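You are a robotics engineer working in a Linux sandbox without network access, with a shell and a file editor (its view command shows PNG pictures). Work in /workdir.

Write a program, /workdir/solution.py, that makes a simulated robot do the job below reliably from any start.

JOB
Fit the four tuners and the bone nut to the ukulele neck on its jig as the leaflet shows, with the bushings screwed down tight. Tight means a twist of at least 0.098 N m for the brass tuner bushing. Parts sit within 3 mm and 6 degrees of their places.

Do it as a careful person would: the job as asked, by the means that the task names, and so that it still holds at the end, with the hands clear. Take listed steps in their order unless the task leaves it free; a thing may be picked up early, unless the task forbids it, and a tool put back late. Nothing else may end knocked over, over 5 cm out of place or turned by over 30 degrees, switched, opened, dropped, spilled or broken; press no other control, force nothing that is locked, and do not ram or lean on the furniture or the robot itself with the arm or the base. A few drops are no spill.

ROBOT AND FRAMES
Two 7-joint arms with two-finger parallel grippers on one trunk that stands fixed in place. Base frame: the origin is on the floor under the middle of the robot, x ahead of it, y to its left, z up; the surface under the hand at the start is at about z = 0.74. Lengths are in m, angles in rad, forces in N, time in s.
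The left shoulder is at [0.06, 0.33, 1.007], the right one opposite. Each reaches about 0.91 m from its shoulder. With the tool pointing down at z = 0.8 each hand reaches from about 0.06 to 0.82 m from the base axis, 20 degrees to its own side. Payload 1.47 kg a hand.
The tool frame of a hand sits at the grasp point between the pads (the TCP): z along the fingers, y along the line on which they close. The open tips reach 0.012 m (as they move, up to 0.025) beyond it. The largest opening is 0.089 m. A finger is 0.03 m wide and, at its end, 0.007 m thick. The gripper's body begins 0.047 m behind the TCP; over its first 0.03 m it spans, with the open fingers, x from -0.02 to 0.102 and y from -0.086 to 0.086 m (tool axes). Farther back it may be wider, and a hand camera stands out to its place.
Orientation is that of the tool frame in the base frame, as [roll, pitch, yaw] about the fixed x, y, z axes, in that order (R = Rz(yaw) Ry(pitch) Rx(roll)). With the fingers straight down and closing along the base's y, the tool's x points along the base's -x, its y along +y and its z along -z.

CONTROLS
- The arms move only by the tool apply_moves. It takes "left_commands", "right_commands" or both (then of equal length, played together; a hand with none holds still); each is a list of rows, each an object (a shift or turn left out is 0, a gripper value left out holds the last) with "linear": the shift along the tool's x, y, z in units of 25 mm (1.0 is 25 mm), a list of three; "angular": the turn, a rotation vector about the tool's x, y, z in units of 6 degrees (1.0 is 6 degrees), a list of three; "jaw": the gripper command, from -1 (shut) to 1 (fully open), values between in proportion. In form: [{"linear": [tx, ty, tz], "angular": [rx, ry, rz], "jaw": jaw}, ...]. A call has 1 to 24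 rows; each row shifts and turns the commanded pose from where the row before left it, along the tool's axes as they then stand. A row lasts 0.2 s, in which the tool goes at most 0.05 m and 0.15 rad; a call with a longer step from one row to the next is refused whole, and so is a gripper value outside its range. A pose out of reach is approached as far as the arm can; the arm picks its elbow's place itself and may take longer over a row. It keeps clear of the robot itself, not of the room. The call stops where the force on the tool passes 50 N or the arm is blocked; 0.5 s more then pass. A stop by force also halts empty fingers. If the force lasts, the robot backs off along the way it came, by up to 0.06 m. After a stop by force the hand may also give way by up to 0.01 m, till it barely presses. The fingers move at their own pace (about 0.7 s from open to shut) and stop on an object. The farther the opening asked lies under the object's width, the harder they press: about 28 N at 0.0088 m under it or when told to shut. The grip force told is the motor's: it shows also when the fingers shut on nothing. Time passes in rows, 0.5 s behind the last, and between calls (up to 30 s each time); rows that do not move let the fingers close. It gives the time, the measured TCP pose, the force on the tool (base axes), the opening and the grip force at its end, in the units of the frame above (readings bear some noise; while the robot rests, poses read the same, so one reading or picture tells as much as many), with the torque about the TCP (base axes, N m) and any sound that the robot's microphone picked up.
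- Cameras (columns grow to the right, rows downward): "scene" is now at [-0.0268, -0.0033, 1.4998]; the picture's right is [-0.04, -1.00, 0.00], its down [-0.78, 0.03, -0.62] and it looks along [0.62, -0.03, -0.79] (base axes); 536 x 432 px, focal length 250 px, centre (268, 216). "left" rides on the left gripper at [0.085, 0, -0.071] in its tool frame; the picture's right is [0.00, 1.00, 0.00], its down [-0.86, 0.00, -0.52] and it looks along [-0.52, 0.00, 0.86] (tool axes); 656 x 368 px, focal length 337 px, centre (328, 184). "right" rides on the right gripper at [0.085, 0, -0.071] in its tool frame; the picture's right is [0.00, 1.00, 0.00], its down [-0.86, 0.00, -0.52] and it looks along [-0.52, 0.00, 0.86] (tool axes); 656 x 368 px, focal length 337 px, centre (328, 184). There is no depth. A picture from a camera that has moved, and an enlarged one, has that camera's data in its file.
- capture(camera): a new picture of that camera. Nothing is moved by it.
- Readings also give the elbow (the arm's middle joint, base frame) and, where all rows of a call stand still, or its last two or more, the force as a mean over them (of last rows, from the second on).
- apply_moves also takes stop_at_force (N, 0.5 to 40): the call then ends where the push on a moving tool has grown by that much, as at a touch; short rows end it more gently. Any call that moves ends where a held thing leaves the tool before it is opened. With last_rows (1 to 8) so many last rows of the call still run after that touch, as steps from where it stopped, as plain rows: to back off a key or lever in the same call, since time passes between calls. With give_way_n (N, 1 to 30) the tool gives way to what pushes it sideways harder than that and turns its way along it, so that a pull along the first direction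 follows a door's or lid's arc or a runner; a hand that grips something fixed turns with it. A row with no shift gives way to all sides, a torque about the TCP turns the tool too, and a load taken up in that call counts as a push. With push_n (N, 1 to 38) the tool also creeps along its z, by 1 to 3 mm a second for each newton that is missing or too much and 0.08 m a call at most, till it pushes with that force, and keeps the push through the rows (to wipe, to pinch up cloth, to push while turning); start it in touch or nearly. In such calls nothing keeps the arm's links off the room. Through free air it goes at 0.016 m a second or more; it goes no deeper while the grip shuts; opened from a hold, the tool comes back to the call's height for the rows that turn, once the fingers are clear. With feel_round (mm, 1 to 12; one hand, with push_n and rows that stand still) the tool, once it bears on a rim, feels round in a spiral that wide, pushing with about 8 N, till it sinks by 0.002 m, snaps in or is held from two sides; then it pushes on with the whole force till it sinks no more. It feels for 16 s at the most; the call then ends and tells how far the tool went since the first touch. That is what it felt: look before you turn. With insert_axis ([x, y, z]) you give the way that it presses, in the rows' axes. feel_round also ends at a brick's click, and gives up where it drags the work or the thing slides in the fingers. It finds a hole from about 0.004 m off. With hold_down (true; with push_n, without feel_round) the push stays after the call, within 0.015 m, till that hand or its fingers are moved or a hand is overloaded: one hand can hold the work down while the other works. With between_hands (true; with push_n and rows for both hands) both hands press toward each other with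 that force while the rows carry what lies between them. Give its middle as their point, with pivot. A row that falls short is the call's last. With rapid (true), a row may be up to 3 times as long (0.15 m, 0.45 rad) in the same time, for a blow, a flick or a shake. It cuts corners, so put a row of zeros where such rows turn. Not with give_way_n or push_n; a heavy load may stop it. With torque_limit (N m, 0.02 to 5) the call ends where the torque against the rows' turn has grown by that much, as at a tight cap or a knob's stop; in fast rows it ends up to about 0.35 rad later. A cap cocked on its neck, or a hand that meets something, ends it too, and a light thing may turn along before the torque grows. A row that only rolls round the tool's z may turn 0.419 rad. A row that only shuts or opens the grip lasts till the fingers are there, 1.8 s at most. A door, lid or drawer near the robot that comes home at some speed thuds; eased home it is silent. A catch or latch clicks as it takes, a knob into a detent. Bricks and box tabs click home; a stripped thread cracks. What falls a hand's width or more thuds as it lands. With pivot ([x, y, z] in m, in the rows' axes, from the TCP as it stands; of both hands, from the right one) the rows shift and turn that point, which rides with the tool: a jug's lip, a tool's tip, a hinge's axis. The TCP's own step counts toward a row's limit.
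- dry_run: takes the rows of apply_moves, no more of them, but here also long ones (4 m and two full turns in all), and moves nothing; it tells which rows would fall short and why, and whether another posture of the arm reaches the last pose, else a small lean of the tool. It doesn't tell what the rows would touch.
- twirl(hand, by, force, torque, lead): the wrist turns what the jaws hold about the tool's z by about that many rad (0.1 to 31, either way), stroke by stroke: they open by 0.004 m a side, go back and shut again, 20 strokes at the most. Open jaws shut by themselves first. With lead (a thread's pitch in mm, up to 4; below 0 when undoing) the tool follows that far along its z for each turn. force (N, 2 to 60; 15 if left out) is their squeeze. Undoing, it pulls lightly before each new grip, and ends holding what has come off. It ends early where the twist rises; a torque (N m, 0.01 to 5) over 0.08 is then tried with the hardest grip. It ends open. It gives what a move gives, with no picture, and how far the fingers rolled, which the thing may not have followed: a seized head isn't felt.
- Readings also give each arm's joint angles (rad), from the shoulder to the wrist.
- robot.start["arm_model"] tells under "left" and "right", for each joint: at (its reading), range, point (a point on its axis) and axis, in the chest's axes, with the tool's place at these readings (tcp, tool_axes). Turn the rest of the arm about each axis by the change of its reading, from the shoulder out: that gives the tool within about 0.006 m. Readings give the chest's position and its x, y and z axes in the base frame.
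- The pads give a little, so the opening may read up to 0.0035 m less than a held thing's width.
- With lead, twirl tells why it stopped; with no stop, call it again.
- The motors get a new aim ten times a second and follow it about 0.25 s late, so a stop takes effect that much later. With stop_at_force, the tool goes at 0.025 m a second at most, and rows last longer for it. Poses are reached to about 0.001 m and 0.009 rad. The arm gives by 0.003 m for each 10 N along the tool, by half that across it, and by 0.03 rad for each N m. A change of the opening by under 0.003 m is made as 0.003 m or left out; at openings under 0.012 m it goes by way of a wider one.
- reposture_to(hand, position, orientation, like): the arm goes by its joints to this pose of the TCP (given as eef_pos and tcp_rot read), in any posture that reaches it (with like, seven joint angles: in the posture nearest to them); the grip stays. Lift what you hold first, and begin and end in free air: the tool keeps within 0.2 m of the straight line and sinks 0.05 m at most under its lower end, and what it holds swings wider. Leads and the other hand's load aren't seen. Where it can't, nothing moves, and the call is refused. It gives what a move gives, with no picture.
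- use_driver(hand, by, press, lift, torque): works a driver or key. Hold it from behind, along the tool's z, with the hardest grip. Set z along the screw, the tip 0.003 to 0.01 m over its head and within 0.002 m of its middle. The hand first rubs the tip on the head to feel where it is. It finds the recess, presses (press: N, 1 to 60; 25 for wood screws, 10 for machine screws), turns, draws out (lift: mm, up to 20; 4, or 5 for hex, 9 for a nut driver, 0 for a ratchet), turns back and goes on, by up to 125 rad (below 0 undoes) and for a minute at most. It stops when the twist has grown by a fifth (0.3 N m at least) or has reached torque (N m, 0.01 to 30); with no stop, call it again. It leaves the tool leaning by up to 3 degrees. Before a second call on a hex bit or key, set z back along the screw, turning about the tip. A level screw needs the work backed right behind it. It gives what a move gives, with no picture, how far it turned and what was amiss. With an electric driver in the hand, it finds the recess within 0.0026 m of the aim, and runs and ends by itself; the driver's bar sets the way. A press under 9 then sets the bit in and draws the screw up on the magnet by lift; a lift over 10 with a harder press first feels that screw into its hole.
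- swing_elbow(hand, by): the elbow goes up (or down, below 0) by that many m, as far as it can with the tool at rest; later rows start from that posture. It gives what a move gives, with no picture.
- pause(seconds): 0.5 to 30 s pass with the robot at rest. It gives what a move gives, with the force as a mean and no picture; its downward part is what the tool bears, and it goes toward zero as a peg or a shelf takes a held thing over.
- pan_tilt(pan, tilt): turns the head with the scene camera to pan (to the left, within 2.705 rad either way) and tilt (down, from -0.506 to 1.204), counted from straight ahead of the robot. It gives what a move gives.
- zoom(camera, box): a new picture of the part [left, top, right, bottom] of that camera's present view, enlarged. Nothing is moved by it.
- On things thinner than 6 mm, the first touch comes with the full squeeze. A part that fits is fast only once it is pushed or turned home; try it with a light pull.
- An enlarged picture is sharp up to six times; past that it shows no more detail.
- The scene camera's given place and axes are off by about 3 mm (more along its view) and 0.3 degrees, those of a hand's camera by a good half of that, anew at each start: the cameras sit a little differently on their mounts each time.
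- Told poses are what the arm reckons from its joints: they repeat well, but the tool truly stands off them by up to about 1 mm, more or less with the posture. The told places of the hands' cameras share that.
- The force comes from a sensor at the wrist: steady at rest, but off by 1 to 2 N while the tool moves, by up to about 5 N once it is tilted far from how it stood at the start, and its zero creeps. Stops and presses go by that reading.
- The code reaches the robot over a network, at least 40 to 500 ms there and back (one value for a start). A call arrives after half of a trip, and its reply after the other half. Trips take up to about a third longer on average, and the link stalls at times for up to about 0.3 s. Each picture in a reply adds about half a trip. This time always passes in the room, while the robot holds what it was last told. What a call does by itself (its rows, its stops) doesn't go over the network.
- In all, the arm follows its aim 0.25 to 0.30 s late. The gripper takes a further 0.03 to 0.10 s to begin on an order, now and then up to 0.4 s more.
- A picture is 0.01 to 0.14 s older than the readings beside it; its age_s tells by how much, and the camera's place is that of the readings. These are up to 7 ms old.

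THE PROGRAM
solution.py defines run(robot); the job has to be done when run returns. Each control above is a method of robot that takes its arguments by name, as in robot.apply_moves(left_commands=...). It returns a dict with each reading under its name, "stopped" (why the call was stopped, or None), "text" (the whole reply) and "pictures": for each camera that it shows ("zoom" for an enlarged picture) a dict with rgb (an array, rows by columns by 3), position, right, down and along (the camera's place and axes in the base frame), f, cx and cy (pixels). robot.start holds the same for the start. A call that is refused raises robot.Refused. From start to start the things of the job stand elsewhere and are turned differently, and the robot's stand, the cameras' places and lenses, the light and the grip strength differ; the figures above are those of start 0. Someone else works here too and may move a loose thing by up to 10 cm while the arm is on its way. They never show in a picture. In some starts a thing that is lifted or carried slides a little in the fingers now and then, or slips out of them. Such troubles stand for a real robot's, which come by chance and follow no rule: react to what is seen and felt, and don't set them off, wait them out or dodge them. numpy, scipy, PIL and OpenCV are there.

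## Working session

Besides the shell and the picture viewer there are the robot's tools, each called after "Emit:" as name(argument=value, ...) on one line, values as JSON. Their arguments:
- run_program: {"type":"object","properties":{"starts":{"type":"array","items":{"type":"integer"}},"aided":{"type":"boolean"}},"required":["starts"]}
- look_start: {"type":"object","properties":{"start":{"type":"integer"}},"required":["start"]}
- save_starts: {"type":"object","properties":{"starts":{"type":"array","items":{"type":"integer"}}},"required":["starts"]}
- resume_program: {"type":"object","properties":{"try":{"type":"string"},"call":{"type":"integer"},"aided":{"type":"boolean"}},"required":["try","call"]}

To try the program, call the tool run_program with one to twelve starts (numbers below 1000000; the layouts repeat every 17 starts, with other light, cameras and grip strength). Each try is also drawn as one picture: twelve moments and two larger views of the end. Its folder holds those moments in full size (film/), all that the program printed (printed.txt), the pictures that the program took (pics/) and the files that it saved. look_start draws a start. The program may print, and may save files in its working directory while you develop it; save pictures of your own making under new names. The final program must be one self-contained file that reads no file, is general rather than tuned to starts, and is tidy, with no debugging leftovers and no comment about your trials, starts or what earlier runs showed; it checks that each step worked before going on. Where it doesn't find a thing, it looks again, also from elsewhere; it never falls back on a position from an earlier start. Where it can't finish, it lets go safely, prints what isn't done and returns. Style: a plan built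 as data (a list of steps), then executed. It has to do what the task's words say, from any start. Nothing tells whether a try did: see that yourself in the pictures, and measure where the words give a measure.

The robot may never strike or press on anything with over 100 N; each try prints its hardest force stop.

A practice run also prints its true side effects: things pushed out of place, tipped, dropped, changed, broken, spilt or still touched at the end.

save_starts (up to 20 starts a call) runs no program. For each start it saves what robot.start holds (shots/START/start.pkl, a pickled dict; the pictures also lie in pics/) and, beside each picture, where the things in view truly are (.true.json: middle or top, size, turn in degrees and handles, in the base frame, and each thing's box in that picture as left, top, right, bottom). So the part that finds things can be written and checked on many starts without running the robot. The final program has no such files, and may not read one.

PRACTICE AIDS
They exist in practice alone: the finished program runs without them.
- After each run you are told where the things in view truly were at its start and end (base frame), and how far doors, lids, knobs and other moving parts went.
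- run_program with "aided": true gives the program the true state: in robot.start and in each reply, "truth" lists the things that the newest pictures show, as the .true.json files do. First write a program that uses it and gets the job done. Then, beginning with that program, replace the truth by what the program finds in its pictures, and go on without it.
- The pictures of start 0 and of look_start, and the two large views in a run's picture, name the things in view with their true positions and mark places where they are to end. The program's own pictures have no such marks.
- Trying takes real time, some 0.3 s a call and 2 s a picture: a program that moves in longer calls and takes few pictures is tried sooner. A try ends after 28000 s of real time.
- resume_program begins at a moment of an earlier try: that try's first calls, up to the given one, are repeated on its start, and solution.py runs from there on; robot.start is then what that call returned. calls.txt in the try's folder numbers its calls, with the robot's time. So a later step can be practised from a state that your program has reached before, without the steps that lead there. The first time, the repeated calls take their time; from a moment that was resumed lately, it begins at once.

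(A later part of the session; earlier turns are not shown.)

```bash
cd /workdir; cat src/a_geom.py src/b_shapes.py
```

```text
"""Fit four tuners, their bushings and the bone nut to a ukulele neck on its jig.

The hand cameras find each thing by matching a model of its edges to their pictures. The job is a
list of steps (PLAN, at the end); each step has an action and a check, and is tried again from a
fresh look when its check fails. Lengths are in mm, angles in rad, and poses are 4 x 4 matrices in
the base frame unless told otherwise.
"""
from collections import Counter, namedtuple
from dataclasses import dataclass
from functools import cache
from itertools import product

import cv2
import numpy as np
from numpy.linalg import inv, norm
from numpy.lib.stride_tricks import sliding_window_view
from scipy import ndimage
from scipy.spatial.transform import Rotation


class Trouble(Exception):
    """Something did not go as meant; the step is tried again."""


# ---------------------------------------------------------------- geometry

X, Y, Z = np.eye(3)
PI = np.pi
DEG = PI / 180


def rot(vector):
    return cv2.Rodrigues(np.array(vector, float))[0]


def rotvec(matrix):
    return Rotation.from_matrix(matrix[:3, :3]).as_rotvec()


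def frame(place=(0, 0, 0), axes=np.eye(3)):
    pose = np.eye(4)
    pose[:3, :3], pose[:3, 3] = axes, place
    return pose


def upright(place, yaw=0.0):
    return frame(place, rot(yaw * Z))


def raised(pose, height):
    return frame(height * Z) @ pose


def turned(vector, about=(0, 0, 0)):
    """The motion that turns by a rotation vector about a point."""
    axes = rot(vector)
    return frame(about - axes @ about, axes)


def moved(pose, points):
    return np.asarray(points, float) @ pose[:3, :3].T + pose[:3, 3]


def unit(vectors):
    return np.asarray(vectors, float) / np.maximum(norm(vectors, axis=-1, keepdims=True), 1e-12)


def dot(a, b):
    return (a * b).sum(-1)


def wrap(angle, period=2 * PI):
    return (angle + period / 2) % period - period / 2


def heading(vector):
    return np.arctan2(vector[1], vector[0])


def swing(a, b):
    """The shortest rotation vector that takes direction a to direction b."""
    axis = np.cross(a, b)
    return unit(axis) * np.arctan2(norm(axis), a @ b)


def tilt(pose):
    return np.arccos(np.clip(pose[2, 2], -1, 1))


def apart(a, b):
    """Distance and angle between two poses."""
    return norm(a[:3, 3] - b[:3, 3]), norm(rotvec(inv(a) @ b))


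def grid(*ranges):
    return np.stack(np.meshgrid(*ranges, indexing='ij'), -1).reshape(-1, len(ranges)).astype(float)


# ---------------------------------------------------------------- models of the things

def oblong(width, length, radius=0.0, at=(0, 0)):
    """Corners of a rounded rectangle, anticlockwise."""
    arc = np.linspace(0, PI / 2, 4) if radius else np.zeros(1)
    corners = []
    for quarter, signs in enumerate([(1, 1), (-1, 1), (-1, -1), (1, -1)]):
        angles = arc + quarter * PI / 2
        middle = np.multiply(signs, (width / 2 - radius, length / 2 - radius)) + at
        corners.append(middle + radius * np.c_[np.cos(angles), np.sin(angles)])
    return np.vstack(corners)


def disc(radius, at=(0, 0), sides=18):
    angles = np.arange(sides) * 2 * PI / sides
    return at + radius * np.c_[np.cos(angles), np.sin(angles)]


def hexagon(flats):
    """A hexagon with two flats square to y."""
    return disc(flats / np.sqrt(3), sides=6)


def ring(outline, height):
    return np.c_[outline, np.full(len(outline), float(height))]


# Edges are rows of (start, end, normal of one face, normal of the other); planes bound a convex body.
# A smooth piece shows only its outline.
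Piece = namedtuple('Piece', 'edges planes smooth', defaults=(None, False))


def solid(*stages, pose=np.eye(4), smooth=False):
    """A convex body that runs through stages of (outline, height), from below."""
    rings = [moved(pose, ring(*stage)) for stage in stages]
    nexts = [np.roll(r, -1, 0) for r in rings]
    up = np.tile(pose[:3, 2], (len(rings[0]), 1))
    sides = [unit(np.cross(b - a, c - a)) for a, b, c in zip(rings, nexts, rings[1:])]
    faces = [-up, *sides, up]
    edges = [np.stack(row, 1) for row in zip(rings, nexts, faces, faces[1:])]
    edges += [np.stack([a, b, s, np.roll(s, 1, 0)], 1) for a, b, s in zip(rings, rings[1:], sides)]
    planes = np.vstack([np.c_[n, -dot(n, r)] for n, r in zip(faces, [rings[0], *rings])])
    return Piece(np.vstack(edges), np.unique(planes.round(6), axis=0), smooth)


def prism(outline, low, high, **options):
    return solid((outline, low), (outline, high), **options)


def mouth(outline, height, facing=1):
    """The rim of a hole in a face that looks up (or down)."""
    start = ring(outline, height)
    up = np.tile(facing * Z, (len(start), 1))
    return Piece(np.stack([start, np.roll(start, -1, 0), up, up * 0], 1))


def border(outline, low, high):
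    """Where a slab's colour ends: the foot of a wall that shows, the top of one that does not."""
    top, foot = ring(outline, high), ring(outline, low)
    out = unit(np.cross(np.roll(top, -1, 0) - top, Z))
    up = np.tile(Z, (len(top), 1))
    rows = [(top, np.roll(top, -1, 0), -out, out * 0), (foot, np.roll(foot, -1, 0), out, up * 0)]
    return Piece(np.vstack([np.stack(row, 1) for row in rows]))


class Shape:
    """A rigid thing: points on its edges to match in pictures, and the bodies that hide them."""

    def __init__(self, *pieces, step=1.0, keep=lambda points: True):
        self.bodies = [p.planes for p in pieces if p.planes is not None]
        start, end, one, other = np.vstack([p.edges for p in pieces]).transpose(1, 0, 2)
        counts = np.maximum(1, np.round(norm(end - start, axis=1) / step)).astype(int)
        index = np.repeat(np.arange(len(start)), counts)
        share = np.concatenate([(np.arange(n) + 0.5) / n for n in counts])[:, None]
        points = start[index] + (end - start)[index] * share
        kept = np.ones(len(points), bool) & keep(points)
        self.points, index = points[kept], index[kept]
        smooth = np.concatenate([[p.smooth] * len(p.edges) for p in pieces])[index]
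        self.along = unit(end - start)[index]
        self.one, self.other = one[index], other[index]
        self.sharp = (dot(self.one, self.other) < np.cos(40 * DEG)) & ~smooth
        self.middle = (self.points.min(0) + self.points.max(0)) / 2
        self.radius = norm(self.points - self.middle, axis=1).max()
        self._sketches = {}

    def facing(self, eye):
        """Which edge points lie on an outline or a crease that is turned to the eye."""
        rays = eye[..., None, :] - self.points
        one, other = dot(rays, self.one) > 0, dot(rays, self.other) > 0
        return (one != other) | (one & self.sharp)

    def hides(self, points, eye, behind=False):
        """Which points the shape hides from the eye (with behind: also those it backs)."""
        hidden = np.zeros(len(points), bool)
        for planes in self.bodies:
            outside = points @ planes[:, :3].T + planes[:, 3] + 0.08
            rate = (eye - points) @ planes[:, :3].T + 1e-9
            enter = np.where(rate < 0, -outside / rate, -1 if behind else 0).max(1)
            leave = np.where(rate > 0, -outside / rate, 1).min(1)
            hidden |= np.maximum(enter, -1 if behind else 0) < leave
        return hidden

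    def sketch(self, direction, count=24):
        """Indices of a few edge points that show from about that direction: one row along the
        main run of the edges, one across it."""
        key = tuple(np.round(direction * 5).astype(int))
        if key not in self._sketches:
            eye = self.middle + 300 * unit(key)
            index = np.flatnonzero(self.facing(eye))
            index = index[~self.hides(self.points[index], eye)]
            across = np.cross(self.along[index], unit(key))
            shares = (across @ np.linalg.svd(across, full_matrices=False)[2][:2].T) ** 4
            self._sketches[key] = index[[np.searchsorted(s, (np.arange(count) + 0.5) / count * s[-1])
                                         for s in shares.cumsum(0).T]]
        return self._sketches[key]

    def distance(self, points):
        """About how far points are from the shape (below 0 inside)."""
        return np.min([(points @ p[:, :3].T + p[:, 3]).max(1) for p in self.bodies], axis=0)


ALONG_Y = turned(-PI / 2 * X)

# Tuner: the origin is under the middle of its gear case, z runs up the post, y to the button.
CASE_HEIGHT, POST_HEIGHT = 12.7, 40.0
POST = solid((disc(2.9), 19.6), (disc(2.9), 38.6), (disc(1.85), POST_HEIGHT))
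TUNER = Shape(
    prism(oblong(19.4, 17.4, 1.2), 0.3, CASE_HEIGHT),
    solid((disc(4.45), CASE_HEIGHT), (disc(4.45), 18), (disc(2.9), 19.6)), POST,
    prism(disc(2.6, (0, -7.8), 12), 9, 22, pose=ALONG_Y, smooth=True),
    solid(*[(oblong(18.5 - 2 * cut, 14 - 2 * cut, 6 - cut, (0, 29)), height)
            for cut, height in [(1.2, 4.6), (0, 6.2), (0, 9.4), (1.2, 11)]], smooth=True))

# Bushing: the origin is under the middle of its shank.
FLANGE_TOP, BUSHING_HEIGHT = 5.2, 11.4
BUSHING = Shape(
    prism(disc(4.3), 0.1, 4), prism(disc(7.45, sides=24), 4.1, FLANGE_TOP - 0.1),
    prism(hexagon(11.5), FLANGE_TOP, BUSHING_HEIGHT),
    mouth(hexagon(5.7), BUSHING_HEIGHT), mouth(hexagon(5.7), 0, -1), step=0.6)

# Nut: the origin is under its middle, x runs along it.
NUT_HEIGHT = 10.8
NUT = Shape(prism(oblong(36, 6), 0, NUT_HEIGHT), step=0.8)

# Neck: the origin is under the headstock between the four holes, y runs to its tip.
HEAD_HEIGHT, SLOT_Y = 12.2, -65.3
HOLES = [np.array(p) for p in product((17.5, -17.5), (-23.0, 23.0))]
NECK_PIECES = [
    prism(np.array([(0, 50.5), (-29, 43.4), (-29, -40.7), (-18.2, -59.5),
                    (18.2, -59.5), (29, -40.7), (29, 43.4)]), 0, HEAD_HEIGHT),
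    prism(oblong(35.4, 4.9, at=(0, -59.4)), HEAD_HEIGHT, 16),
    prism(np.array([(18, -68.7), (-18, -68.7), (-23, -321.5), (23, -321.5)]), HEAD_HEIGHT, 18.6),
    *[mouth(disc(5, hole), HEAD_HEIGHT) for hole in HOLES]]
NECK = Shape(*NECK_PIECES, step=1.5)
HEADSTOCK = Shape(*NECK_PIECES, step=1.5, keep=lambda points: points[:, 1] > -75)

# Jig: the origin is on the board under the middle of the pocket plate, with the neck's axes.
BOARD_HEIGHT, PLATE_HEIGHT = 18.0, 4.0
PLATE_PIECES = [border(oblong(67.8, 91.6, 3), 0, PLATE_HEIGHT),
                *[border(oblong(19.2, 21.2, at=hole)[::-1], 0, PLATE_HEIGHT) for hole in HOLES]]
JIG_PIECES = [prism(oblong(225, 420, at=(-39.9, -135.1)), -BOARD_HEIGHT, 0),
              prism(oblong(68, 34.8, at=(0, -292.9)), 0, 13),
              *[prism(disc(2.5, (54.4, -90 - 42.1 * i), 10), 0, 6.6) for i in range(4)]]
PLATE = Shape(*PLATE_PIECES, step=1.2)
JIG = Shape(*PLATE_PIECES, *JIG_PIECES, step=2.5)
JIG_BULK = Shape(*JIG_PIECES,
                 *[prism(oblong(w, 92, at=(x, 0)), 0, PLATE_HEIGHT) for x, w in [(-30.5, 7), (0, 16), (30.5, 7)]],
                 *[prism(oblong(68, w, at=(0, y)), 0, PLATE_HEIGHT) for y, w in [(-40, 12), (0, 25), (40, 12)]],
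                 *[prism(oblong(58, 16, at=(-120.5, y)), 0, 10) for y in (0, -293)], step=10)


def fingertip(opening):
    """How far the tips reach beyond the TCP: the fingers swing on links."""
    return np.sqrt(55 ** 2 - (opening / 2 - 9) ** 2) - 29.93


def fingers(opening):
    """Both fingers in the tool frame; each is a pad, a plate and a rib."""
    layers = [(29.5, 3.3, 1.1, 0, 2), (31.4, 3.7, 0, 2, 6.85), (19, 6.8, 8, 6.85, 12.3)]
    tip = fingertip(opening)
    return Shape(*[
        prism(oblong(width, 38, radius, (0, 19 + back - tip)), opening / 2 + inner, opening / 2 + outer,
              pose=turned(half * Z) @ ALONG_Y, smooth=True)
        for half in (0, PI) for width, radius, back, inner, outer in layers],
        keep=lambda points: points[:, 2] > tip - 27)
```

```bash
cd /workdir; cat src/c_vision.py src/d_arm.py
```

```text
# ---------------------------------------------------------------- matching models to pictures

class View:
    """A picture, its camera's pose, and the (shape, pose) pairs that may be in the way."""

    def __init__(self, camera, picture, pose, covers=()):
        self.camera, self.rgb = camera, np.asarray(picture['rgb'])
        self.pose, self.covers = pose, list(covers)
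        self.focal = picture['f']
        self.centre = np.array([picture['cx'], picture['cy']]) - 0.5
        self._tones = {}

    @property
    def eye(self):
        return self.pose[:3, 3]

    def depth(self, points):
        return (points - self.eye) @ self.pose[:3, 2]

    def pixels(self, points):
        local = (points - self.eye) @ self.pose[:3, :3]
        return local[..., :2] / np.maximum(local[..., 2:], 1) * self.focal + self.centre

    def spots(self, pixels, level):
        """Where the rays through pixels meet a level."""
        rays = np.c_[(pixels - self.centre) / self.focal, np.ones(len(pixels))] @ self.pose[:3, :3].T
        return self.eye + rays * (level - self.eye[2]) / np.minimum(rays[:, 2:], -0.3)

    def shows(self, points, margin=3):
        pixels = self.pixels(points)
        return ((pixels > margin) & (pixels < np.array(self.rgb.shape[1::-1]) - 1 - margin)).all(-1)

    def covered(self, points):
        hidden = np.zeros(len(points), bool)
        for shape, pose in self.covers:
            back = inv(pose)
            hidden |= shape.hides(moved(back, points), moved(back, self.eye))
        return hidden

    def tones(self, blur):
        """Brightness, yellowness and redness on a log scale, where shade changes only the first."""
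        if blur not in self._tones:
            smooth = cv2.GaussianBlur(self.rgb.astype(np.float32), (0, 0), blur)
            r, g, b = cv2.split(np.log(smooth + 20))
            self._tones[blur] = cv2.merge([(r + g + b) / 3, 2 * (g - b), 2 * (r - g)])
        return self._tones[blur]

    def sample(self, pixels, blur=0.8):
        return cv2.remap(self.tones(blur), pixels.astype(np.float32), None, cv2.INTER_LINEAR,
                         borderMode=cv2.BORDER_REPLICATE)

    def edges(self, pixels, normals, reach):
        """For each pixel, the offset of the likeliest edge along its normal, and that edge's worth."""
        blur = max(0.8, round(reach / 2.5) / 2)
        count = int(reach / blur / 0.7) + 2
        steps = np.arange(-count, count + 1) * blur * 0.7
        line = pixels[:, None] + normals[:, None] * steps[:, None]
        aside = (normals[:, ::-1] * (1, -1))[:, None] * blur * 1.4
        before, on, after = (self.sample(line + k * aside, blur) for k in (-1, 0, 1))
        profile = (before + on + after) / 3
        across = norm(profile[:, 2:] - profile[:, :-2], axis=2)
        lengthwise = norm(after - before, axis=2)[:, 2:-2] / 2
        left, peak, right = across[:, :-2], across[:, 1:-1], across[:, 2:]
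        worth = ((peak >= left) & (peak > right)) * peak ** 2 / (peak ** 2 + 4 * lengthwise ** 2 + 0.06 ** 2)
        near = np.exp(-0.5 * (steps[2:-2] / (0.6 * reach)) ** 2)
        best = np.arange(len(pixels)), (worth * near * peak / (peak + 0.15)).argmax(1)
        shift = (left[best] - right[best]) / np.minimum(left[best] - 2 * peak[best] + right[best], -1e-6)
        return steps[2:-2][best[1]] + 0.35 * blur * shift.clip(-1, 1), worth[best]


def visible(view, shape, pose, outline_only=False):
    """Indices of the edge points of a shape that a picture should show."""
    eye = moved(inv(pose), view.eye)
    index = np.flatnonzero(shape.facing(eye))
    index = index[view.shows(moved(pose, shape.points[index]))]
    index = index[~shape.hides(shape.points[index], eye, outline_only)]
    return index[~view.covered(moved(pose, shape.points[index]))]


def edge_gaps(view, shape, pose, index, reach):
    """Edge points of a shape, the directions in which a picture tells their place,
    how far the picture's edges are off them, and what these edges are worth."""
    points = moved(pose, shape.points[index])
    if len(index) < 5:
        return points[:0], points[:0], np.zeros(0), np.zeros(0)
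    sideways = unit(np.cross(points - view.eye, shape.along[index] @ pose[:3, :3].T))
    pixels = view.pixels(points)
    normals = unit(sideways @ view.pose[:3, :2])
    scale = dot(view.pixels(points + 0.1 * sideways) - pixels, normals) / 0.1
    offsets, worth = view.edges(pixels, normals, max(1.6, reach * np.median(scale)))
    return points, sideways, offsets / scale, worth


Match = namedtuple('Match', 'pose score count')
DIRECTIONS = np.arange(8) * PI / 8


def fit(sights, guess, shifts, turns, reach=3.0, axes=np.eye(3), pivot=(0, 0, 0), outline_only=False):
    """Move a pose till the edges of (view, shape) pairs lie on those of the pictures. Shifts and
    turns tell how unsure the guess is along and about the axes, at a pivot in the shape. The score is
    the share of the visible edges that the pictures bear out, in all and in the worst direction."""
    basis = np.kron(np.eye(2), axes)
    prior = basis @ np.diag(1 / np.r_[shifts, turns].clip(1e-5) ** 2) @ basis.T
    pose = guess
    for turn, span in enumerate(np.r_[reach, np.geomspace(reach, 0.5, 3 + int(2 * np.log2(max(reach, 1)))), 0.5]):
        if turn % 2 == 0:
            indices = [visible(view, shape, pose, outline_only) for view, shape in sights]
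        found = [edge_gaps(view, shape, pose, index, span) for (view, shape), index in zip(sights, indices)]
        points, sideways, gaps, worth = (np.concatenate(column) for column in zip(*found))
        if len(points) < 12:
            return Match(pose, 0.0, 0)
        weights = worth / (1 + (gaps / (0.4 * span)) ** 2) / 0.5 ** 2 * min(1, 300 / len(points))
        rows = np.c_[sideways, np.cross(points - moved(pose, pivot), sideways)]
        so_far = np.r_[moved(pose, pivot) - moved(guess, pivot), rotvec(pose @ inv(guess))]
        step = np.linalg.solve(rows.T @ (rows * weights[:, None]) + prior,
                               rows.T @ (weights * gaps) - prior @ so_far)
        pose = frame(step[:3]) @ turned(step[3:], moved(pose, pivot)) @ pose
    slack = max(0.45, *(1.4 * view.depth(pose[:3, 3]) / view.focal for view, _ in sights))
    borne = worth * np.exp(-0.5 * ((gaps - rows @ step) / slack) ** 2)
    shares = (sideways @ np.array([np.cos(DIRECTIONS), np.sin(DIRECTIONS), 0 * DIRECTIONS])) ** 4
    worst = (borne @ shares / (shares.sum(0) + 1)).min()
    return Match(pose, float(borne.mean() + worst) / 2, len(points))


def fit_level(views, shape, guess, reach=3.0):
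    """Fit a thing whose height and tilt are known."""
    return fit([(v, shape) for v in views], guess, (5, 5, 0), (0, 0, 0.3), reach)


def edge_map(view, corner, size, level, grain):
    """For each direction and each spot of a level, how much of such an edge the picture shows there."""
    spots = ring(corner + (grid(*map(np.arange, 2 * size)) - 0.5) * grain / 2, level)
    blur = max(0.8, round(0.7 * grain * view.focal / view.depth(spots.mean(0))) / 2)
    tones = view.sample(view.pixels(spots).reshape(*2 * size, 2), blur)
    inside = view.shows(spots).reshape(2 * size)
    dx, dy = np.gradient(tones, axis=(0, 1))
    xx, xy, yy = dot(dx, dx), dot(dx, dy), dot(dy, dy)
    layers = []
    for angle in DIRECTIONS:
        c, s = np.float32([np.cos(angle), np.sin(angle)])
        across = c * c * xx + 2 * c * s * xy + s * s * yy
        worth = inside * across / (across + 8 * (xx + yy - across) + 0.045 ** 2)
        layers.append(cv2.dilate(worth, np.ones((4, 4)))[1::2, 1::2])
    layers = np.array(layers)
    return (100 + 150 * (layers - 0.5 * layers.mean(0))).astype(np.uint8)


def search(view, shape, groups, level, middle, span, count, likely):
    """Slide sketches of a shape over a picture, within a span round a middle. Gives the best few
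    (score, attitude, spot) of each group of attitudes; the spot is where the shape's middle
    appears at that level. likely(spots, tones) weighs the scores."""
    corners = view.spots(grid((0, 1), (0, 1)) * view.rgb.shape[1::-1], level)[:, :2]
    low, high = np.maximum(corners.min(0), middle[:2] - span), np.minimum(corners.max(0), middle[:2] + span)
    if (high - low).min() < 10:
        return []
    grain = min(1.3, shape.radius / 12)
    cells = np.ceil((high - low) / 90).astype(int)
    side = np.ceil((high - low) / grain / cells).astype(int)
    margin = int(1.8 * shape.radius / grain)
    layers = edge_map(view, low - margin * grain, cells * side + 2 * margin, level, grain)
    windows = sliding_window_view(layers, side, axis=(1, 2))
    spots = ring(low + grid(*map(np.arange, cells * side)) * grain, level).reshape(*cells * side, 3)
    weights = cv2.blur(likely(spots, view.sample(view.pixels(spots))), (5, 5))
    hits = []
    for attitudes in groups:
        scores, which = np.zeros(cells * side), np.zeros(cells * side, int)
        onward = attitudes.transpose(0, 2, 1)[:, None]
        for first in grid(*map(np.arange, cells)).astype(int) * side:
            centre = spots[tuple(first + side // 2)]
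            index = np.array([shape.sketch(d) for d in unit(view.eye - centre) @ attitudes])
            rays = centre - view.eye + (shape.points[index] - shape.middle) @ onward
            normals = np.cross(rays, shape.along[index] @ onward)
            sectors = np.round(np.arctan2(normals[..., 1], normals[..., 0]) / DIRECTIONS[1]).astype(int) % 8
            offsets = (view.eye + rays * (level - view.eye[2]) / rays[..., 2:] - centre)[..., :2] / grain
            places = np.round(offsets).clip(-margin, margin).astype(int) + margin + first
            halves = np.array([windows[s, p[..., 0], p[..., 1]].sum(1, np.uint16) for s, p in zip(sectors, places)])
            sums = halves[:, 0] + halves[:, 1] + 2 * halves.min(1)
            cell = tuple(map(slice, first, first + side))
            scores[cell], which[cell] = sums.max(0) / (4 * index.shape[2]) - 100, sums.argmax(0)
        scores *= weights
        peaks = np.argwhere(scores == ndimage.maximum_filter(scores, 5))
        best = sorted(map(tuple, peaks), key=lambda peak: -scores[peak])[:count]
        hits += [(scores[peak], attitudes[which[peak]], spots[peak]) for peak in best]
    return hits


# ---------------------------------------------------------------- an arm with its hand and camera

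DOWN = np.diag([-1.0, 1.0, -1.0])
CAMERA_LEAN = 0.5435
CAMERA = frame((85, 0, -71), rot(-CAMERA_LEAN * Y) @ rot(PI / 2 * Z))
PICTURE, FOCAL = np.array([656, 368]), 337
WIDE_OPEN = 89.0
TABLE = 740.0


def tool(place, yaw=0.0, pitch=0.0):
    """A pose with the fingers down; at yaw 0 the camera is on the robot's side of them."""
    return frame(place, rot(yaw * Z) @ rot(pitch * Y) @ DOWN)


def lookout(target, distance, bearing, lean, aside=0.0):
    """The tool's pose from which its camera looks along a bearing at a target, leaning from straight down."""
    pose = tool((0, 0, 0), bearing, CAMERA_LEAN - lean)
    return frame(target - moved(pose @ CAMERA, (-aside, 0, distance))) @ pose


def lean_and_yaw(pose):
    lean = swing(-Z, pose[:3, 2])
    return lean, heading((rot(-lean) @ pose[:3, :3] @ DOWN)[:, 0])


def line(start, goal, step=40.0, turn=None):
    """Poses on the straight way between two poses; turn is the change of yaw, if not the shortest."""
    (lean0, yaw0), (lean1, yaw1) = lean_and_yaw(start), lean_and_yaw(goal)
    turn, way = wrap(yaw1 - yaw0) if turn is None else turn, (goal - start)[:3, 3]
    count = int(max(norm(way) / step, (abs(turn) + norm(lean1 - lean0)) / 0.13)) + 1
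    return [frame(start[:3, 3] + way * u, rot(lean0 + (lean1 - lean0) * u) @ rot((yaw0 + turn * u) * Z) @ DOWN)
            for u in np.arange(1, count + 1) / count]


class Arm:
    def __init__(self, robot, side, readings):
        self.robot, self.side, self.readings = robot, side, readings
        self.sign = 1 if side == 'left' else -1
        model = robot.start['arm_model'][side]
        chest = frame(np.multiply(readings['chest position'], 1000), np.array(readings['chest axes']).T)
        self.rest_angles, self.limits = np.array(model['at']), np.array(model['range'])
        self.rest_points = moved(chest, np.multiply(model['point'], 1000))
        self.rest_axes = unit(np.array(model['axis']) @ chest[:3, :3].T)
        self.rest_pose = chest @ frame(np.multiply(model['tcp'], 1000), rot(rotvec(np.array(model['tool_axes']).T)))
        self.shoulder = self.rest_points[0]
        self.mount = CAMERA
        self.aim = self.pose
        self.load = None
        self.parked = self.still = False

    def read(self, name):
        return np.array(self.readings[f'{self.side}_{name}'], float)

    @property
    def pose(self):
        return frame(self.read('eef_pos') * 1000, Rotation.from_euler('xyz', self.read('tcp_rot')).as_matrix())

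    @property
    def angles(self):
        return self.read('joint angles')

    @property
    def opening(self):
        return float(self.read('grip_width')) * 1000

    def forward(self, angles):
        """The tool's pose, and a point and the axis of each joint."""
        chain, points, axes = np.eye(4), [], []
        for change, point, axis in zip(angles - self.rest_angles, self.rest_points, self.rest_axes):
            points.append(moved(chain, point))
            axes.append(chain[:3, :3] @ axis)
            chain = chain @ turned(change * axis, point)
        return chain @ self.rest_pose, np.array(points), np.array(axes)

    def solve(self, goal):
        """Joint angles for a pose with the elbow straight up, or None if it is out of easy reach."""
        if norm(goal[:3, 3] - 250 * goal[:3, 2] - self.shoulder) > 800:
            return None
        bearing = heading(goal[:3, 3] - 250 * goal[:3, 2] - self.shoulder)
        roll = wrap(self.sign * (lean_and_yaw(goal)[1] - bearing) - PI)
        angles, free = np.array([-self.sign * bearing, 0.1, 0, 1.6, 0, 1.0, roll]), [0, 1, 3, 4, 5, 6]
        for _ in range(25):
            pose, points, axes = self.forward(angles)
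            error = np.r_[(goal[:3, 3] - pose[:3, 3]) / 300, rotvec(goal @ inv(pose))]
            if abs(error).max() < 1e-3:
                angles[6] = wrap(angles[6])
                inside = (angles > self.limits[:, 0] + 0.08) & (angles < self.limits[:, 1] - 0.08)
                easy = angles[3] < 2.5 and abs(angles[5]) > 0.25 and points[:, 2].min() > TABLE + 75
                return angles if inside.all() and easy else None
            rates = np.c_[np.cross(axes, pose[:3, 3] - points) / 300, axes][free]
            step = np.linalg.solve(rates @ rates.T + 1e-3 * np.eye(6), rates @ error)
            angles[free] += step / max(1, abs(step).max() / 0.4)
        return None

    def call(self, name, **arguments):
        reply = getattr(self.robot, name)(**arguments)
        self.readings.update(reply)
        self.parked, self.still = False, name == 'pause'
        return reply

    def rest(self):
        if not self.still:
            self.call('pause', seconds=0.5)

    def play(self, poses, opening=None, **options):
        """Send the tool through poses; tells whether a touch stopped it."""
        for first in range(0, len(poses), 24):
            rows, start = [], self.aim[:3, 3]
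            for pose in poses[first:first + 24]:
                step, self.aim = inv(self.aim) @ pose, pose
                rows.append({'linear': (step[:3, 3] / 25).tolist(), 'angular': (rotvec(step) / (6 * DEG)).tolist()})
                if opening is not None:
                    rows[-1]['jaw'] = float(np.clip(2 * opening / WIDE_OPEN - 1, -1, 1))
            stopped = self.call('apply_moves', **{self.side + '_commands': rows}, **options)['stopped'] or ''
            if "row's line" in stopped:
                way = unit(self.aim[:3, 3] - start)
                self.aim = frame(way * (way @ (self.pose - self.aim)[:3, 3])) @ self.aim
            elif stopped or 'push_n' in options:
                self.aim = self.pose
            if self.load and opening is None and self.opening < self.load.grip.width - 4:
                name, self.load = self.load.thing.kind.name, None
                raise Trouble(f'the {name} slipped out of the fingers')
            if stopped and not options:
                raise Trouble(f'the {self.side} arm was stopped: {stopped}')
            if stopped:
                return True
        return False

    def wrist_turn(self, goal):
        """The change of yaw to a goal, the way round that the wrist allows."""
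        turn, angles = wrap(lean_and_yaw(goal)[1] - lean_and_yaw(self.aim)[1]), self.solve(goal)
        if angles is None:
            return turn
        return turn + 2 * PI * round((self.sign * (angles[6] - self.angles[6]) - turn) / (2 * PI))

    def move(self, goal, step=40.0, **options):
        return self.play(line(self.aim, goal, step), **options)

    def shift(self, way, step=40.0, **options):
        return self.move(frame(way) @ self.aim, step, **options)

    def settle(self, goal):
        """Move to a goal nearby and take out what the arm falls short by."""
        self.move(goal, 10)
        for _ in range(2):
            self.rest()
            error = (goal - self.pose)[:3, 3]
            if norm(error) > 0.5:
                self.shift(error)

    def set_opening(self, opening):
        if abs(opening - self.opening) > 1.5:
            self.play([self.aim], opening)

    def straighten(self, goal):
        """Go to a pose in free air by the joints, so that the elbow ends straight up."""
        self.call('reposture_to', hand=self.side, position=(goal[:3, 3] / 1000).tolist(),
                  orientation=Rotation.from_matrix(goal[:3, :3]).as_euler('xyz').tolist(),
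                  like=self.solve(goal).tolist())
        self.aim = goal

    def look(self, point, width):
        """An enlarged picture round a point, about that wide there."""
        self.rest()
        camera = self.pose @ self.mount
        local = moved(inv(camera), point)
        half = PICTURE / 2 * np.clip(width * FOCAL / local[2] / PICTURE[1], 1 / 6, 1)
        middle = np.clip(PICTURE / 2 + FOCAL * local[:2] / local[2], half, PICTURE - half)
        reply = self.robot.zoom(camera=self.side, box=np.r_[middle - half, middle + half].tolist())
        return View(self.side, reply['pictures']['zoom'], camera, [(fingers(self.opening), self.pose)])

    def calibrate(self):
        """Find how the camera sits on the hand from the outlines of the fingers."""
        sights = []
        for opening, places in [(WIDE_OPEN, [(0, -48, 0), (0, 48, 0)]), (20, [(0, 0, 12)])]:
            self.set_opening(opening)
            for place in places:
                view = self.look(moved(self.pose, place), 48)
                view.covers = []
                sights.append((view, fingers(self.opening + (0.3 if opening < WIDE_OPEN else 0))))
        match = fit(sights, self.pose, (3, 3, 3), (0.004,) * 3, reach=5, outline_only=True)
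        if match.score > 0.55:
            self.mount = inv(match.pose) @ self.pose @ self.mount
        return match.score > 0.55
```

```bash
cd /workdir; cat src/e_kinds.py src/f_grasp.py
```

```text
# ---------------------------------------------------------------- kinds of things

# A way to lie: the thing's own direction that points up, how many turn-overs it is from upright,
# and how far off it may be let go and still settle so.
Stance = namedtuple('Stance', 'up rank basin')

# A way to be gripped: the line on which the jaws close, the width, points midway between the faces
# of which the pads must cover a share, and how little it is liked.
Grip = namedtuple('Grip', 'axis width patch share cost')


def polar(slope, bearing=0):
    """The direction at so many degrees from z."""
    return rot(bearing * DEG * Z) @ rot(slope * DEG * Y) @ Z


def attitudes(*rows):
    """Groups of rotations for rows of (direction that points up, degrees till the looks repeat, step)."""
    return [np.array([rot(yaw * DEG * Z) @ rot(swing(unit(up + 1e-6 * X), Z)) for yaw in range(0, period, step)])
            for up, period, step in rows]


def patch(axis, across, heights):
    """Points on the upright plane through the origin that is square to an axis."""
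    aside, height = grid(across, heights).T
    return np.outer(aside, np.cross(Z, axis)) + np.outer(height, Z)


def above(values, limit, width):
    return 0.5 + 0.5 * np.tanh((values - limit) / width)


def brassy(tones):
    """Brass is yellow, or white where it mirrors the lamp."""
    return 0.55 + 0.45 * np.maximum(above(tones[..., 1], 0.8, 0.2), above(tones[..., 0], 5.55, 0.04))


def pale(tones):
    bright, yellow, red = np.moveaxis(tones, -1, 0)
    return 0.4 + 0.6 * above(bright, 4.35, 0.2) * above(-yellow, -0.65, 0.2) * above(red, -0.24, 0.1)


def reddish(tones):
    return 0.5 + 0.5 * above(tones[..., 2], 0.35, 0.15)


def blue(tones):
    return 0.4 + 0.6 * above(-tones[..., 1], 0.2, 0.15)


def any_tint(tones):
    return np.ones(tones.shape[:-1])


@dataclass(eq=False)
class Kind:
    name: str
    shape: Shape
    total: int
    attitudes: list
    tint: callable
    core: float
    least_score: float
    stances: list = ()
    fitting_grips: list = ()
    other_grips: list = ()


TUNER_KIND = Kind(
    'tuner', TUNER, 4,
    attitudes(*[(up, 360, 10) for up in (Z, X, -X, Y, polar(140, -90))]), any_tint, 1, 0.36,
    [Stance(Z, 0, 28 * DEG), Stance(X, 1, 15 * DEG), Stance(-X, 1, 15 * DEG), Stance(Y, 1, 15 * DEG)],
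    [Grip(X, 20, patch(X, range(-7, 8, 2), range(3, 13, 2)), 0.35, 0)],
    [Grip(polar(90, a), 5.8, patch(X, [0], range(22, 39, 2)), 0.5, 1) for a in range(0, 180, 15)])

BUSHING_KIND = Kind(
    'bushing', BUSHING, 4,
    attitudes((Z, 60, 15), (-Z, 60, 15), (polar(96), 360, 20), (polar(104, 90), 360, 20),
              (polar(52), 360, 20), (polar(140), 360, 30)), brassy, 0.75, 0.45,
    [Stance(Z, 0, 16 * DEG), Stance(-Z, 3, 20 * DEG)]
    + [Stance(polar(slope, a), rank, basin * DEG)
       for slope, rank, basin in [(50, 1, 10), (100, 2, 16)] for a in range(0, 360, 10)],
    [Grip(polar(90, a), 12, patch(polar(90, a), range(-3, 4, 2), np.arange(6.5, 11.5)), 0.4, 0)
     for a in (30, 90, 150)],
    [Grip(polar(90, a), 15, patch(polar(90, a), (-1, 0, 1), (3.6, 4.6, 5.6)), 0.85, 1) for a in range(0, 180, 10)]
    + [Grip(Z, 11.5, ring(disc(3.5, sides=12), 5.75), 0.5, 1)])

NUT_KIND = Kind(
    'nut', NUT, 1,
    attitudes((Z, 180, 10), (Y, 180, 10), (X, 180, 20),
              *[(up, 360, 10) for a in (16, 30, 43, 56) for up in (polar(a), polar(90, 90 - a))]), pale, 0.45, 0.45,
    [Stance(Z, 0, 18 * DEG), Stance(-Z, 0, 18 * DEG), Stance(Y, 1, 30 * DEG), Stance(-Y, 1, 30 * DEG)],
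    [Grip(Y, 6, patch(Y, range(-15, 16, 2), range(7, 11)), 0.3, 0)],
    [Grip(X, 36, patch(X, (-2, 0, 2), range(2, 10)), 0.4, 1),
     Grip(Z, 10.8, ring(grid(range(-15, 16, 2), (-2, 0, 2)), 5.4), 0.3, 1)])

NECK_KIND = Kind('neck', HEADSTOCK, 1, attitudes((Z, 360, 5)), reddish, 0.6, 0.45, [Stance(Z, 0, 0)],
                 [Grip(X, 34.4 - y / 25, patch(X, range(-12, 13, 4), range(4, 19, 2)) + y * Y, 0.6, (-100 - y) / 20)
                  for y in (-100, -120, -140)])
PLATE_KIND = Kind('pocket plate', PLATE, 1, attitudes((Z, 180, 5)), blue, 0.9, 0.35)


@dataclass(eq=False)
class Thing:
    kind: Kind
    pose: np.ndarray
    fixed: bool = False
    tight: bool = False

    @property
    def middle(self):
        return moved(self.pose, self.kind.shape.middle)

    @property
    def points(self):
        return moved(self.pose, self.kind.shape.points)

    @property
    def body(self):
        return NECK if self.kind is NECK_KIND else self.kind.shape, self.pose


# ---------------------------------------------------------------- heights on the table

CLUTTER_HEIGHT = 25.0


def round_brush(width):
    return cv2.getStructuringElement(cv2.MORPH_ELLIPSE, (width, width))


class Ground:
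    """How high things stand over each square millimetre of the table."""
    CORNER, SIZE = np.array([100, -650]), np.array([950, 1350])

    def __init__(self, bodies=(), heights=None):
        self.heights = np.full(self.SIZE, TABLE, np.float32) if heights is None else heights.copy()
        self._widened = {}
        for shape, pose in bodies:
            self.add(shape, pose)

    def cells(self, points):
        cells = (points[..., :2] - self.CORNER + 0.5).astype(int).clip(0, self.SIZE - 1)
        return cells[..., 0], cells[..., 1]

    def add(self, shape, pose):
        window = tuple(slice(max(c.min() - 6, 0), c.max() + 6) for c in self.cells(moved(pose, shape.points)))
        heights = self.heights[window]
        spots = grid(*map(np.arange, heights.shape)) + self.CORNER + [w.start for w in window]
        for planes in shape.bodies:
            planes = planes @ inv(pose)
            slopes = np.where(abs(planes[:, 2]) < 1e-4, 1e-4, planes[:, 2])
            levels = -(spots @ planes[:, :2].T + planes[:, 3]) / slopes
            top, bottom = levels[:, slopes > 0].min(1), levels[:, slopes < 0].max(1)
            np.maximum(heights, np.where(top > bottom, top, 0).reshape(heights.shape), out=heights)

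    def under(self, points, margin=0):
        """The greatest height within a margin of each point."""
        if margin not in self._widened:
            self._widened[margin] = cv2.dilate(self.heights, round_brush(2 * margin + 1))
        return self._widened[margin][self.cells(points)]

    def room(self, points, margin):
        """How high the lowest of each set of points is over the ground."""
        return (points[..., 2] - self.under(points, margin)).min(-1)

    def levels(self, point, span):
        """The levels on which a thing could rest near a point."""
        steps = np.linspace(-span, span, 7)
        levels, counts = np.unique(self.under(point[:2] + grid(steps, steps)).round(1), return_counts=True)
        return levels[counts > 3]


def clutter(views, jig):
    """Heights for what is neither bare table nor known: low, but rising steeply behind the jig
    where it is wide or unseen. Narrow strips are tape."""
    size = Ground.SIZE // 2
    spots = ring(grid(*map(np.arange, size)) * 2 + 0.5 + Ground.CORNER, TABLE)
    local = moved(inv(jig), spots)
    in_front = (abs(local[:, 0] + 220) < 50) & (abs(local[:, 1] + 135) < 190)
    bare, seen, shown = np.zeros((3, len(spots)), bool)
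    for camera in {view.camera for view in views}:
        samples = []
        for view in [v for v in views if v.camera == camera]:
            index = np.flatnonzero(view.shows(spots))
            shown[index] = True
            index = index[~view.covered(spots[index])]
            pixels = view.pixels(spots[index]).round().astype(int)
            samples.append((index, view.tones(1.5)[pixels[:, 1], pixels[:, 0], 1:]))
        index, tints = (np.concatenate(column) for column in zip(*samples))
        seen[index] = True
        bare[index[norm(tints - np.median(tints[in_front[index]], axis=0), axis=1) < 0.24]] = True
    foreign = np.uint8((seen & ~bare) | ~shown).reshape(size)
    low = cv2.morphologyEx(foreign, cv2.MORPH_OPEN, round_brush(9))
    wide = cv2.morphologyEx(foreign, cv2.MORPH_OPEN, round_brush(31)) * (local[:, 0] > 85).reshape(size)
    heights = TABLE + CLUTTER_HEIGHT * low + np.minimum(8 * cv2.distanceTransform(wide, cv2.DIST_L2, 5), 250)
    return np.kron(heights, np.ones((2, 2))).astype(np.float32)


def judge(views, kind, match, ground):
    """A match, marked down where little of the thing shows, where its colour is wrong, and where
    it would float, be buried or perch on the neck."""
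    shape = kind.shape
    core = moved(match.pose, shape.middle + kind.core * (shape.points[::5] - shape.middle))
    tones = [v.sample(v.pixels(core[shown])[None])[0] for v in views if (shown := v.shows(core) & ~v.covered(core)).any()]
    if not tones:
        return match._replace(score=0.0)
    points = moved(match.pose, shape.points)
    buried = np.mean(points[:, 2] < ground.under(points) - 3)
    resting = np.interp(buried, (0.1, 0.4), (1, 0.3)) * np.interp(ground.room(points, 3), (2.5, 6), (1, 0.5))
    resting *= 0.75 if points[:, 2].min() > TABLE + 38 else 1
    enough = min(1, match.count / (0.2 * len(points)))
    return match._replace(score=float(match.score * enough * resting * kind.tint(np.vstack(tones)).mean()))


def detect(views, kind, ground, middle, span, tries):
    """Things of a kind that the pictures show near a place, as matches, the best first."""
    shape = kind.shape

    def likely(spots, tones):
        return kind.tint(tones) * np.interp(ground.under(spots, 12), TABLE + np.array([35, 45, 65, 70]), (1, 0.75, 0.75, 0))

    def guesses(view, attitude, spot):
        rise = -((shape.points - shape.middle) @ attitude[2]).min()
        for level in ground.levels(spot, 12 + 0.3 * shape.radius):
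            centre = view.spots(view.pixels(spot[None]), level + rise)[0]
            pose = frame(centre - attitude @ shape.middle, attitude)
            points = moved(pose, shape.points)
            if np.mean(points[:, 2] < ground.under(points) - 3) < 0.3 and ground.room(points, 3) < 3:
                yield centre, pose

    hits = [(score, view, attitude, spot) for view in views for score, attitude, spot
            in search(view, shape, kind.attitudes, TABLE + 20, middle, span, 6, likely)]
    matches, tried = [], []
    for _, *hit in sorted(hits, key=lambda hit: -hit[0]):
        for centre, pose in guesses(*hit):
            best = max([m.score for m in matches if shape.distance(moved(inv(m.pose), [centre]))[0] < 2], default=0)
            again = any(np.less(apart(pose, other), (2.5, 0.3)).all() for other in tried)
            if best < 1.3 * kind.least_score and not again:
                near = [v for v in views if v.shows(centre, -20)]
                match = fit([(v, shape) for v in near], pose, (3, 3, 1), (0.1, 0.1, 0.3))
                matches.append(judge(near, kind, match, ground))
                tried.append(pose)
        if len(tried) >= tries:
            break
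    return sorted(matches, key=lambda m: -m.score)


def register(views, jig):
    """Fit the jig, then move each camera a little so that all pictures agree on where it is."""
    match = fit_level(views, JIG, jig)
    for eye in {tuple(view.eye) for view in views}:
        group = [view for view in views if tuple(view.eye) == eye]
        seen = fit([(view, JIG) for view in group], match.pose, (1, 1, 0.5), (0.002,) * 3, reach=2)
        for view in group:
            view.pose = match.pose @ inv(seen.pose) @ view.pose if seen.score > 0.45 else view.pose
    return match


# ---------------------------------------------------------------- choosing a grasp

def rim(width, length, radius):
    """Points (x, 0, z) round the edge of a finger's plate whose tip is at z = 0."""
    corners = oblong(width, 2 * length, radius, (0, -length))
    points = np.vstack([np.linspace(a, b, int(norm(b - a) / 3) + 1, endpoint=False)
                        for a, b in zip(corners, np.roll(corners, -1, 0))])
    return np.insert(points[points[:, 1] > -length], 1, 0, axis=1)


@cache
def finger_points(width, opening):
    """Points on the space that the fingers take from an opening to a width, in the tool frame."""
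    tip, plate = max(fingertip(width), fingertip(opening)), opening / 2 + 6.9
    layers = [rim(31.4, 36, 3.7) + (0, y, tip) for y in np.linspace(width / 2, plate, int((plate - width / 2) / 4) + 2)]
    finger = np.vstack([*layers, rim(19, 28, 6.8) + (0, opening / 2 + 12.3, tip - 8)])
    return np.vstack([finger, finger * (1, -1, 1)])


@cache
def body_points(opening):
    """Points on the rest of the hand: the fingers' roots, their links, the camera and the wrist."""
    tip, half, points = fingertip(opening), opening / 2, []
    for low, high in [((-16, -half - 26, tip - 52), (16, half + 26, tip - 36)),
                      ((-20, -half - 42, -100), (20, half + 42, tip - 50)),
                      ((0, -45, -100), (102, 45, -47)), ((-50, -50, -250), (50, 50, -95))]:
        box = grid(*[np.linspace(a, b, int((b - a) / 12) + 2) for a, b in zip(low, high)])
        points.append(box[((box == low) | (box == high)).any(1)])
    return np.vstack(points)


def hand_points(opening):
    opening = round(opening)
    return np.vstack([finger_points(opening, opening), body_points(opening)])


def off_pad(points):
    """How far points are outside the outline of a pad whose finger's tip is at z = 0."""
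    beyond = np.stack([abs(points[..., 0]) - 11.45, points[..., 2] + 4.4], -1)
    return norm(beyond.clip(0), axis=-1) + beyond.max(-1).clip(None, 0) - 3.3


def crowding(ground, points):
    """A cost for how near sets of finger points come to the ground; endless where they would touch."""
    room = ground.room(points, 1)
    cost = (2.5 - room).clip(0) + 3 * (ground.room(points, 3) < 0) + (ground.room(points, 5) < 0)
    return np.where(room < 0.9, np.inf, cost)


def rough_grips(thing):
    """Grips across a thing wherever its two outermost spots lie opposite each other."""
    grips, points = [], thing.kind.shape.points
    for bearing in range(0, 180, 10):
        axis = polar(90, bearing) @ thing.pose[:3, :3]
        along = points @ axis
        ends = [points[along > along.max() - 1], points[along < along.min() + 1]]
        if unit(ends[0].mean(0) - ends[1].mean(0)) @ axis > np.cos(25 * DEG):
            spots = np.vstack([end[np.linspace(0, len(end) - 1, 8).astype(int)] for end in ends])
            spots += np.outer((along.max() + along.min()) / 2 - spots @ axis, axis)
            grips.append(Grip(axis, round(np.ptp(along)), spots, 0.7, 12))
    return grips


# Where the middle of the fingertips may lie from the middle of a grip, in the tool's axes.
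TIP_PLACES = grid(np.arange(-14, 15, 2), [0], np.arange(-2, 13, 0.75))

# The pose is the tool's; sequel is what was chosen for afterwards.
Grasp = namedtuple('Grasp', 'cost pose grip opening sequel')


def grasps(thing, ground, grips, pitches, afterwards):
    """Ways to take a thing, the best first. afterwards(axes, places, fingers) gives a further cost and
    a sequel for the tool at each of the places."""
    found = []
    for grip, sign in product(grips, (1, -1)):
        across = sign * thing.pose[:3, :3] @ grip.axis
        down, spots = unit(across[2] * across - Z), moved(thing.pose, grip.patch)
        centre = spots.mean(0)
        for pitch in pitches if abs(across[2]) < 0.6 else ():
            axes = rot(pitch * DEG * across) @ np.c_[np.cross(across, down), across, down]
            cover = (-off_pad((spots - centre) @ axes - TIP_PLACES[:, None]) / 1.5).clip(0, 1).mean(1)
            tips, cover = TIP_PLACES[cover >= grip.share], cover[cover >= grip.share]
            local = (thing.points[::3] - centre) @ axes
            proud = local[abs(local[:, 1]) > grip.width / 2 + 0.6]
            free = off_pad(proud - tips[:, None]).min(1, initial=9) > 1.8
            places = centre + (tips - fingertip(grip.width) * Z) @ axes.T
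            base = grip.cost + 6 * (1 - cover) + abs(tips[:, 0]) / 6 + abs(pitch) / 20 + 10 * abs(across[2])
            for gap, penalty in ((4, 0), (2.5, 4)):
                opening = max(round(grip.width + 2 * gap), 12)
                hand = finger_points(grip.width, opening)
                free_here = np.flatnonzero(free)
                free_here = free_here[ground.room(places[free_here, None] + hand[::7] @ axes.T, 1) > 0.9]
                if len(free_here):
                    extra, sequels = afterwards(axes, places[free_here], hand)
                    costs = (base[free_here] + penalty + extra
                             + crowding(ground, places[free_here, None] + hand @ axes.T))
                    best = costs.argmin()
                    pose = frame(places[free_here[best]], axes)
                    if costs[best] < np.inf and ground.room(moved(pose, body_points(opening)), 6) > 4:
                        found.append(Grasp(costs[best], pose, grip, opening, sequels[best]))
    return sorted(found, key=lambda grasp: grasp.cost)


def fitting_grasps(thing, ground, goal):
    """Upright grasps with which a thing can be brought to its place."""
    carry = goal @ inv(thing.pose)

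    def fits_there(axes, places, hand):
        costs = crowding(ground, moved(carry, places[:, None] + hand @ axes.T))
        off_centre = abs((places - thing.pose[:3, 3]) @ axes[:, 0]) > 8.5
        return np.where(off_centre & (thing.kind is not NECK_KIND), np.inf, costs), [None] * len(places)

    return grasps(thing, ground, thing.kind.fitting_grips, [0], fits_there)


def turning_grasps(thing, ground):
    """Grasps from which a thing can be set down on bare table, as near upright as may be.
    The sequel is the tool's pitch and its height over the table there."""
    pitches = np.arange(20, -71, -5) * DEG
    ups = np.array([tool((0, 0, 0), 0, pitch)[2, :3] for pitch in pitches])
    stance_ups, ranks, basins = map(np.array, zip(*thing.kind.stances))

    def set_down(axes, places, hand):
        up = ups @ axes.T
        off = np.arccos((up @ thing.pose[:3, :3] @ stance_ups.T).clip(-1, 1)) / basins
        costs = np.where(off < 1, 30 * ranks + 5 * off ** 2, 150).min(1) + abs(pitches) / (25 * DEG)
        standing = places @ up.T - (thing.points @ up.T).min(0)
        least = np.maximum(1.2 - (hand @ ups.T).min(0), 6 - (body_points(20) @ ups.T).min(0))
        drops = (least - standing).clip(0)
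        costs = np.where(drops < 4, costs + 2.5 * drops, np.inf)
        best = np.arange(len(places)), costs.argmin(1)
        return costs[best], np.c_[pitches[best[1]], (standing + drops)[best]]

    grips = [*thing.kind.fitting_grips, *thing.kind.other_grips, *rough_grips(thing)]
    return grasps(thing, ground, grips, (20, 10, 5, 0, -5, -10, -20, -35, -50), set_down)
```

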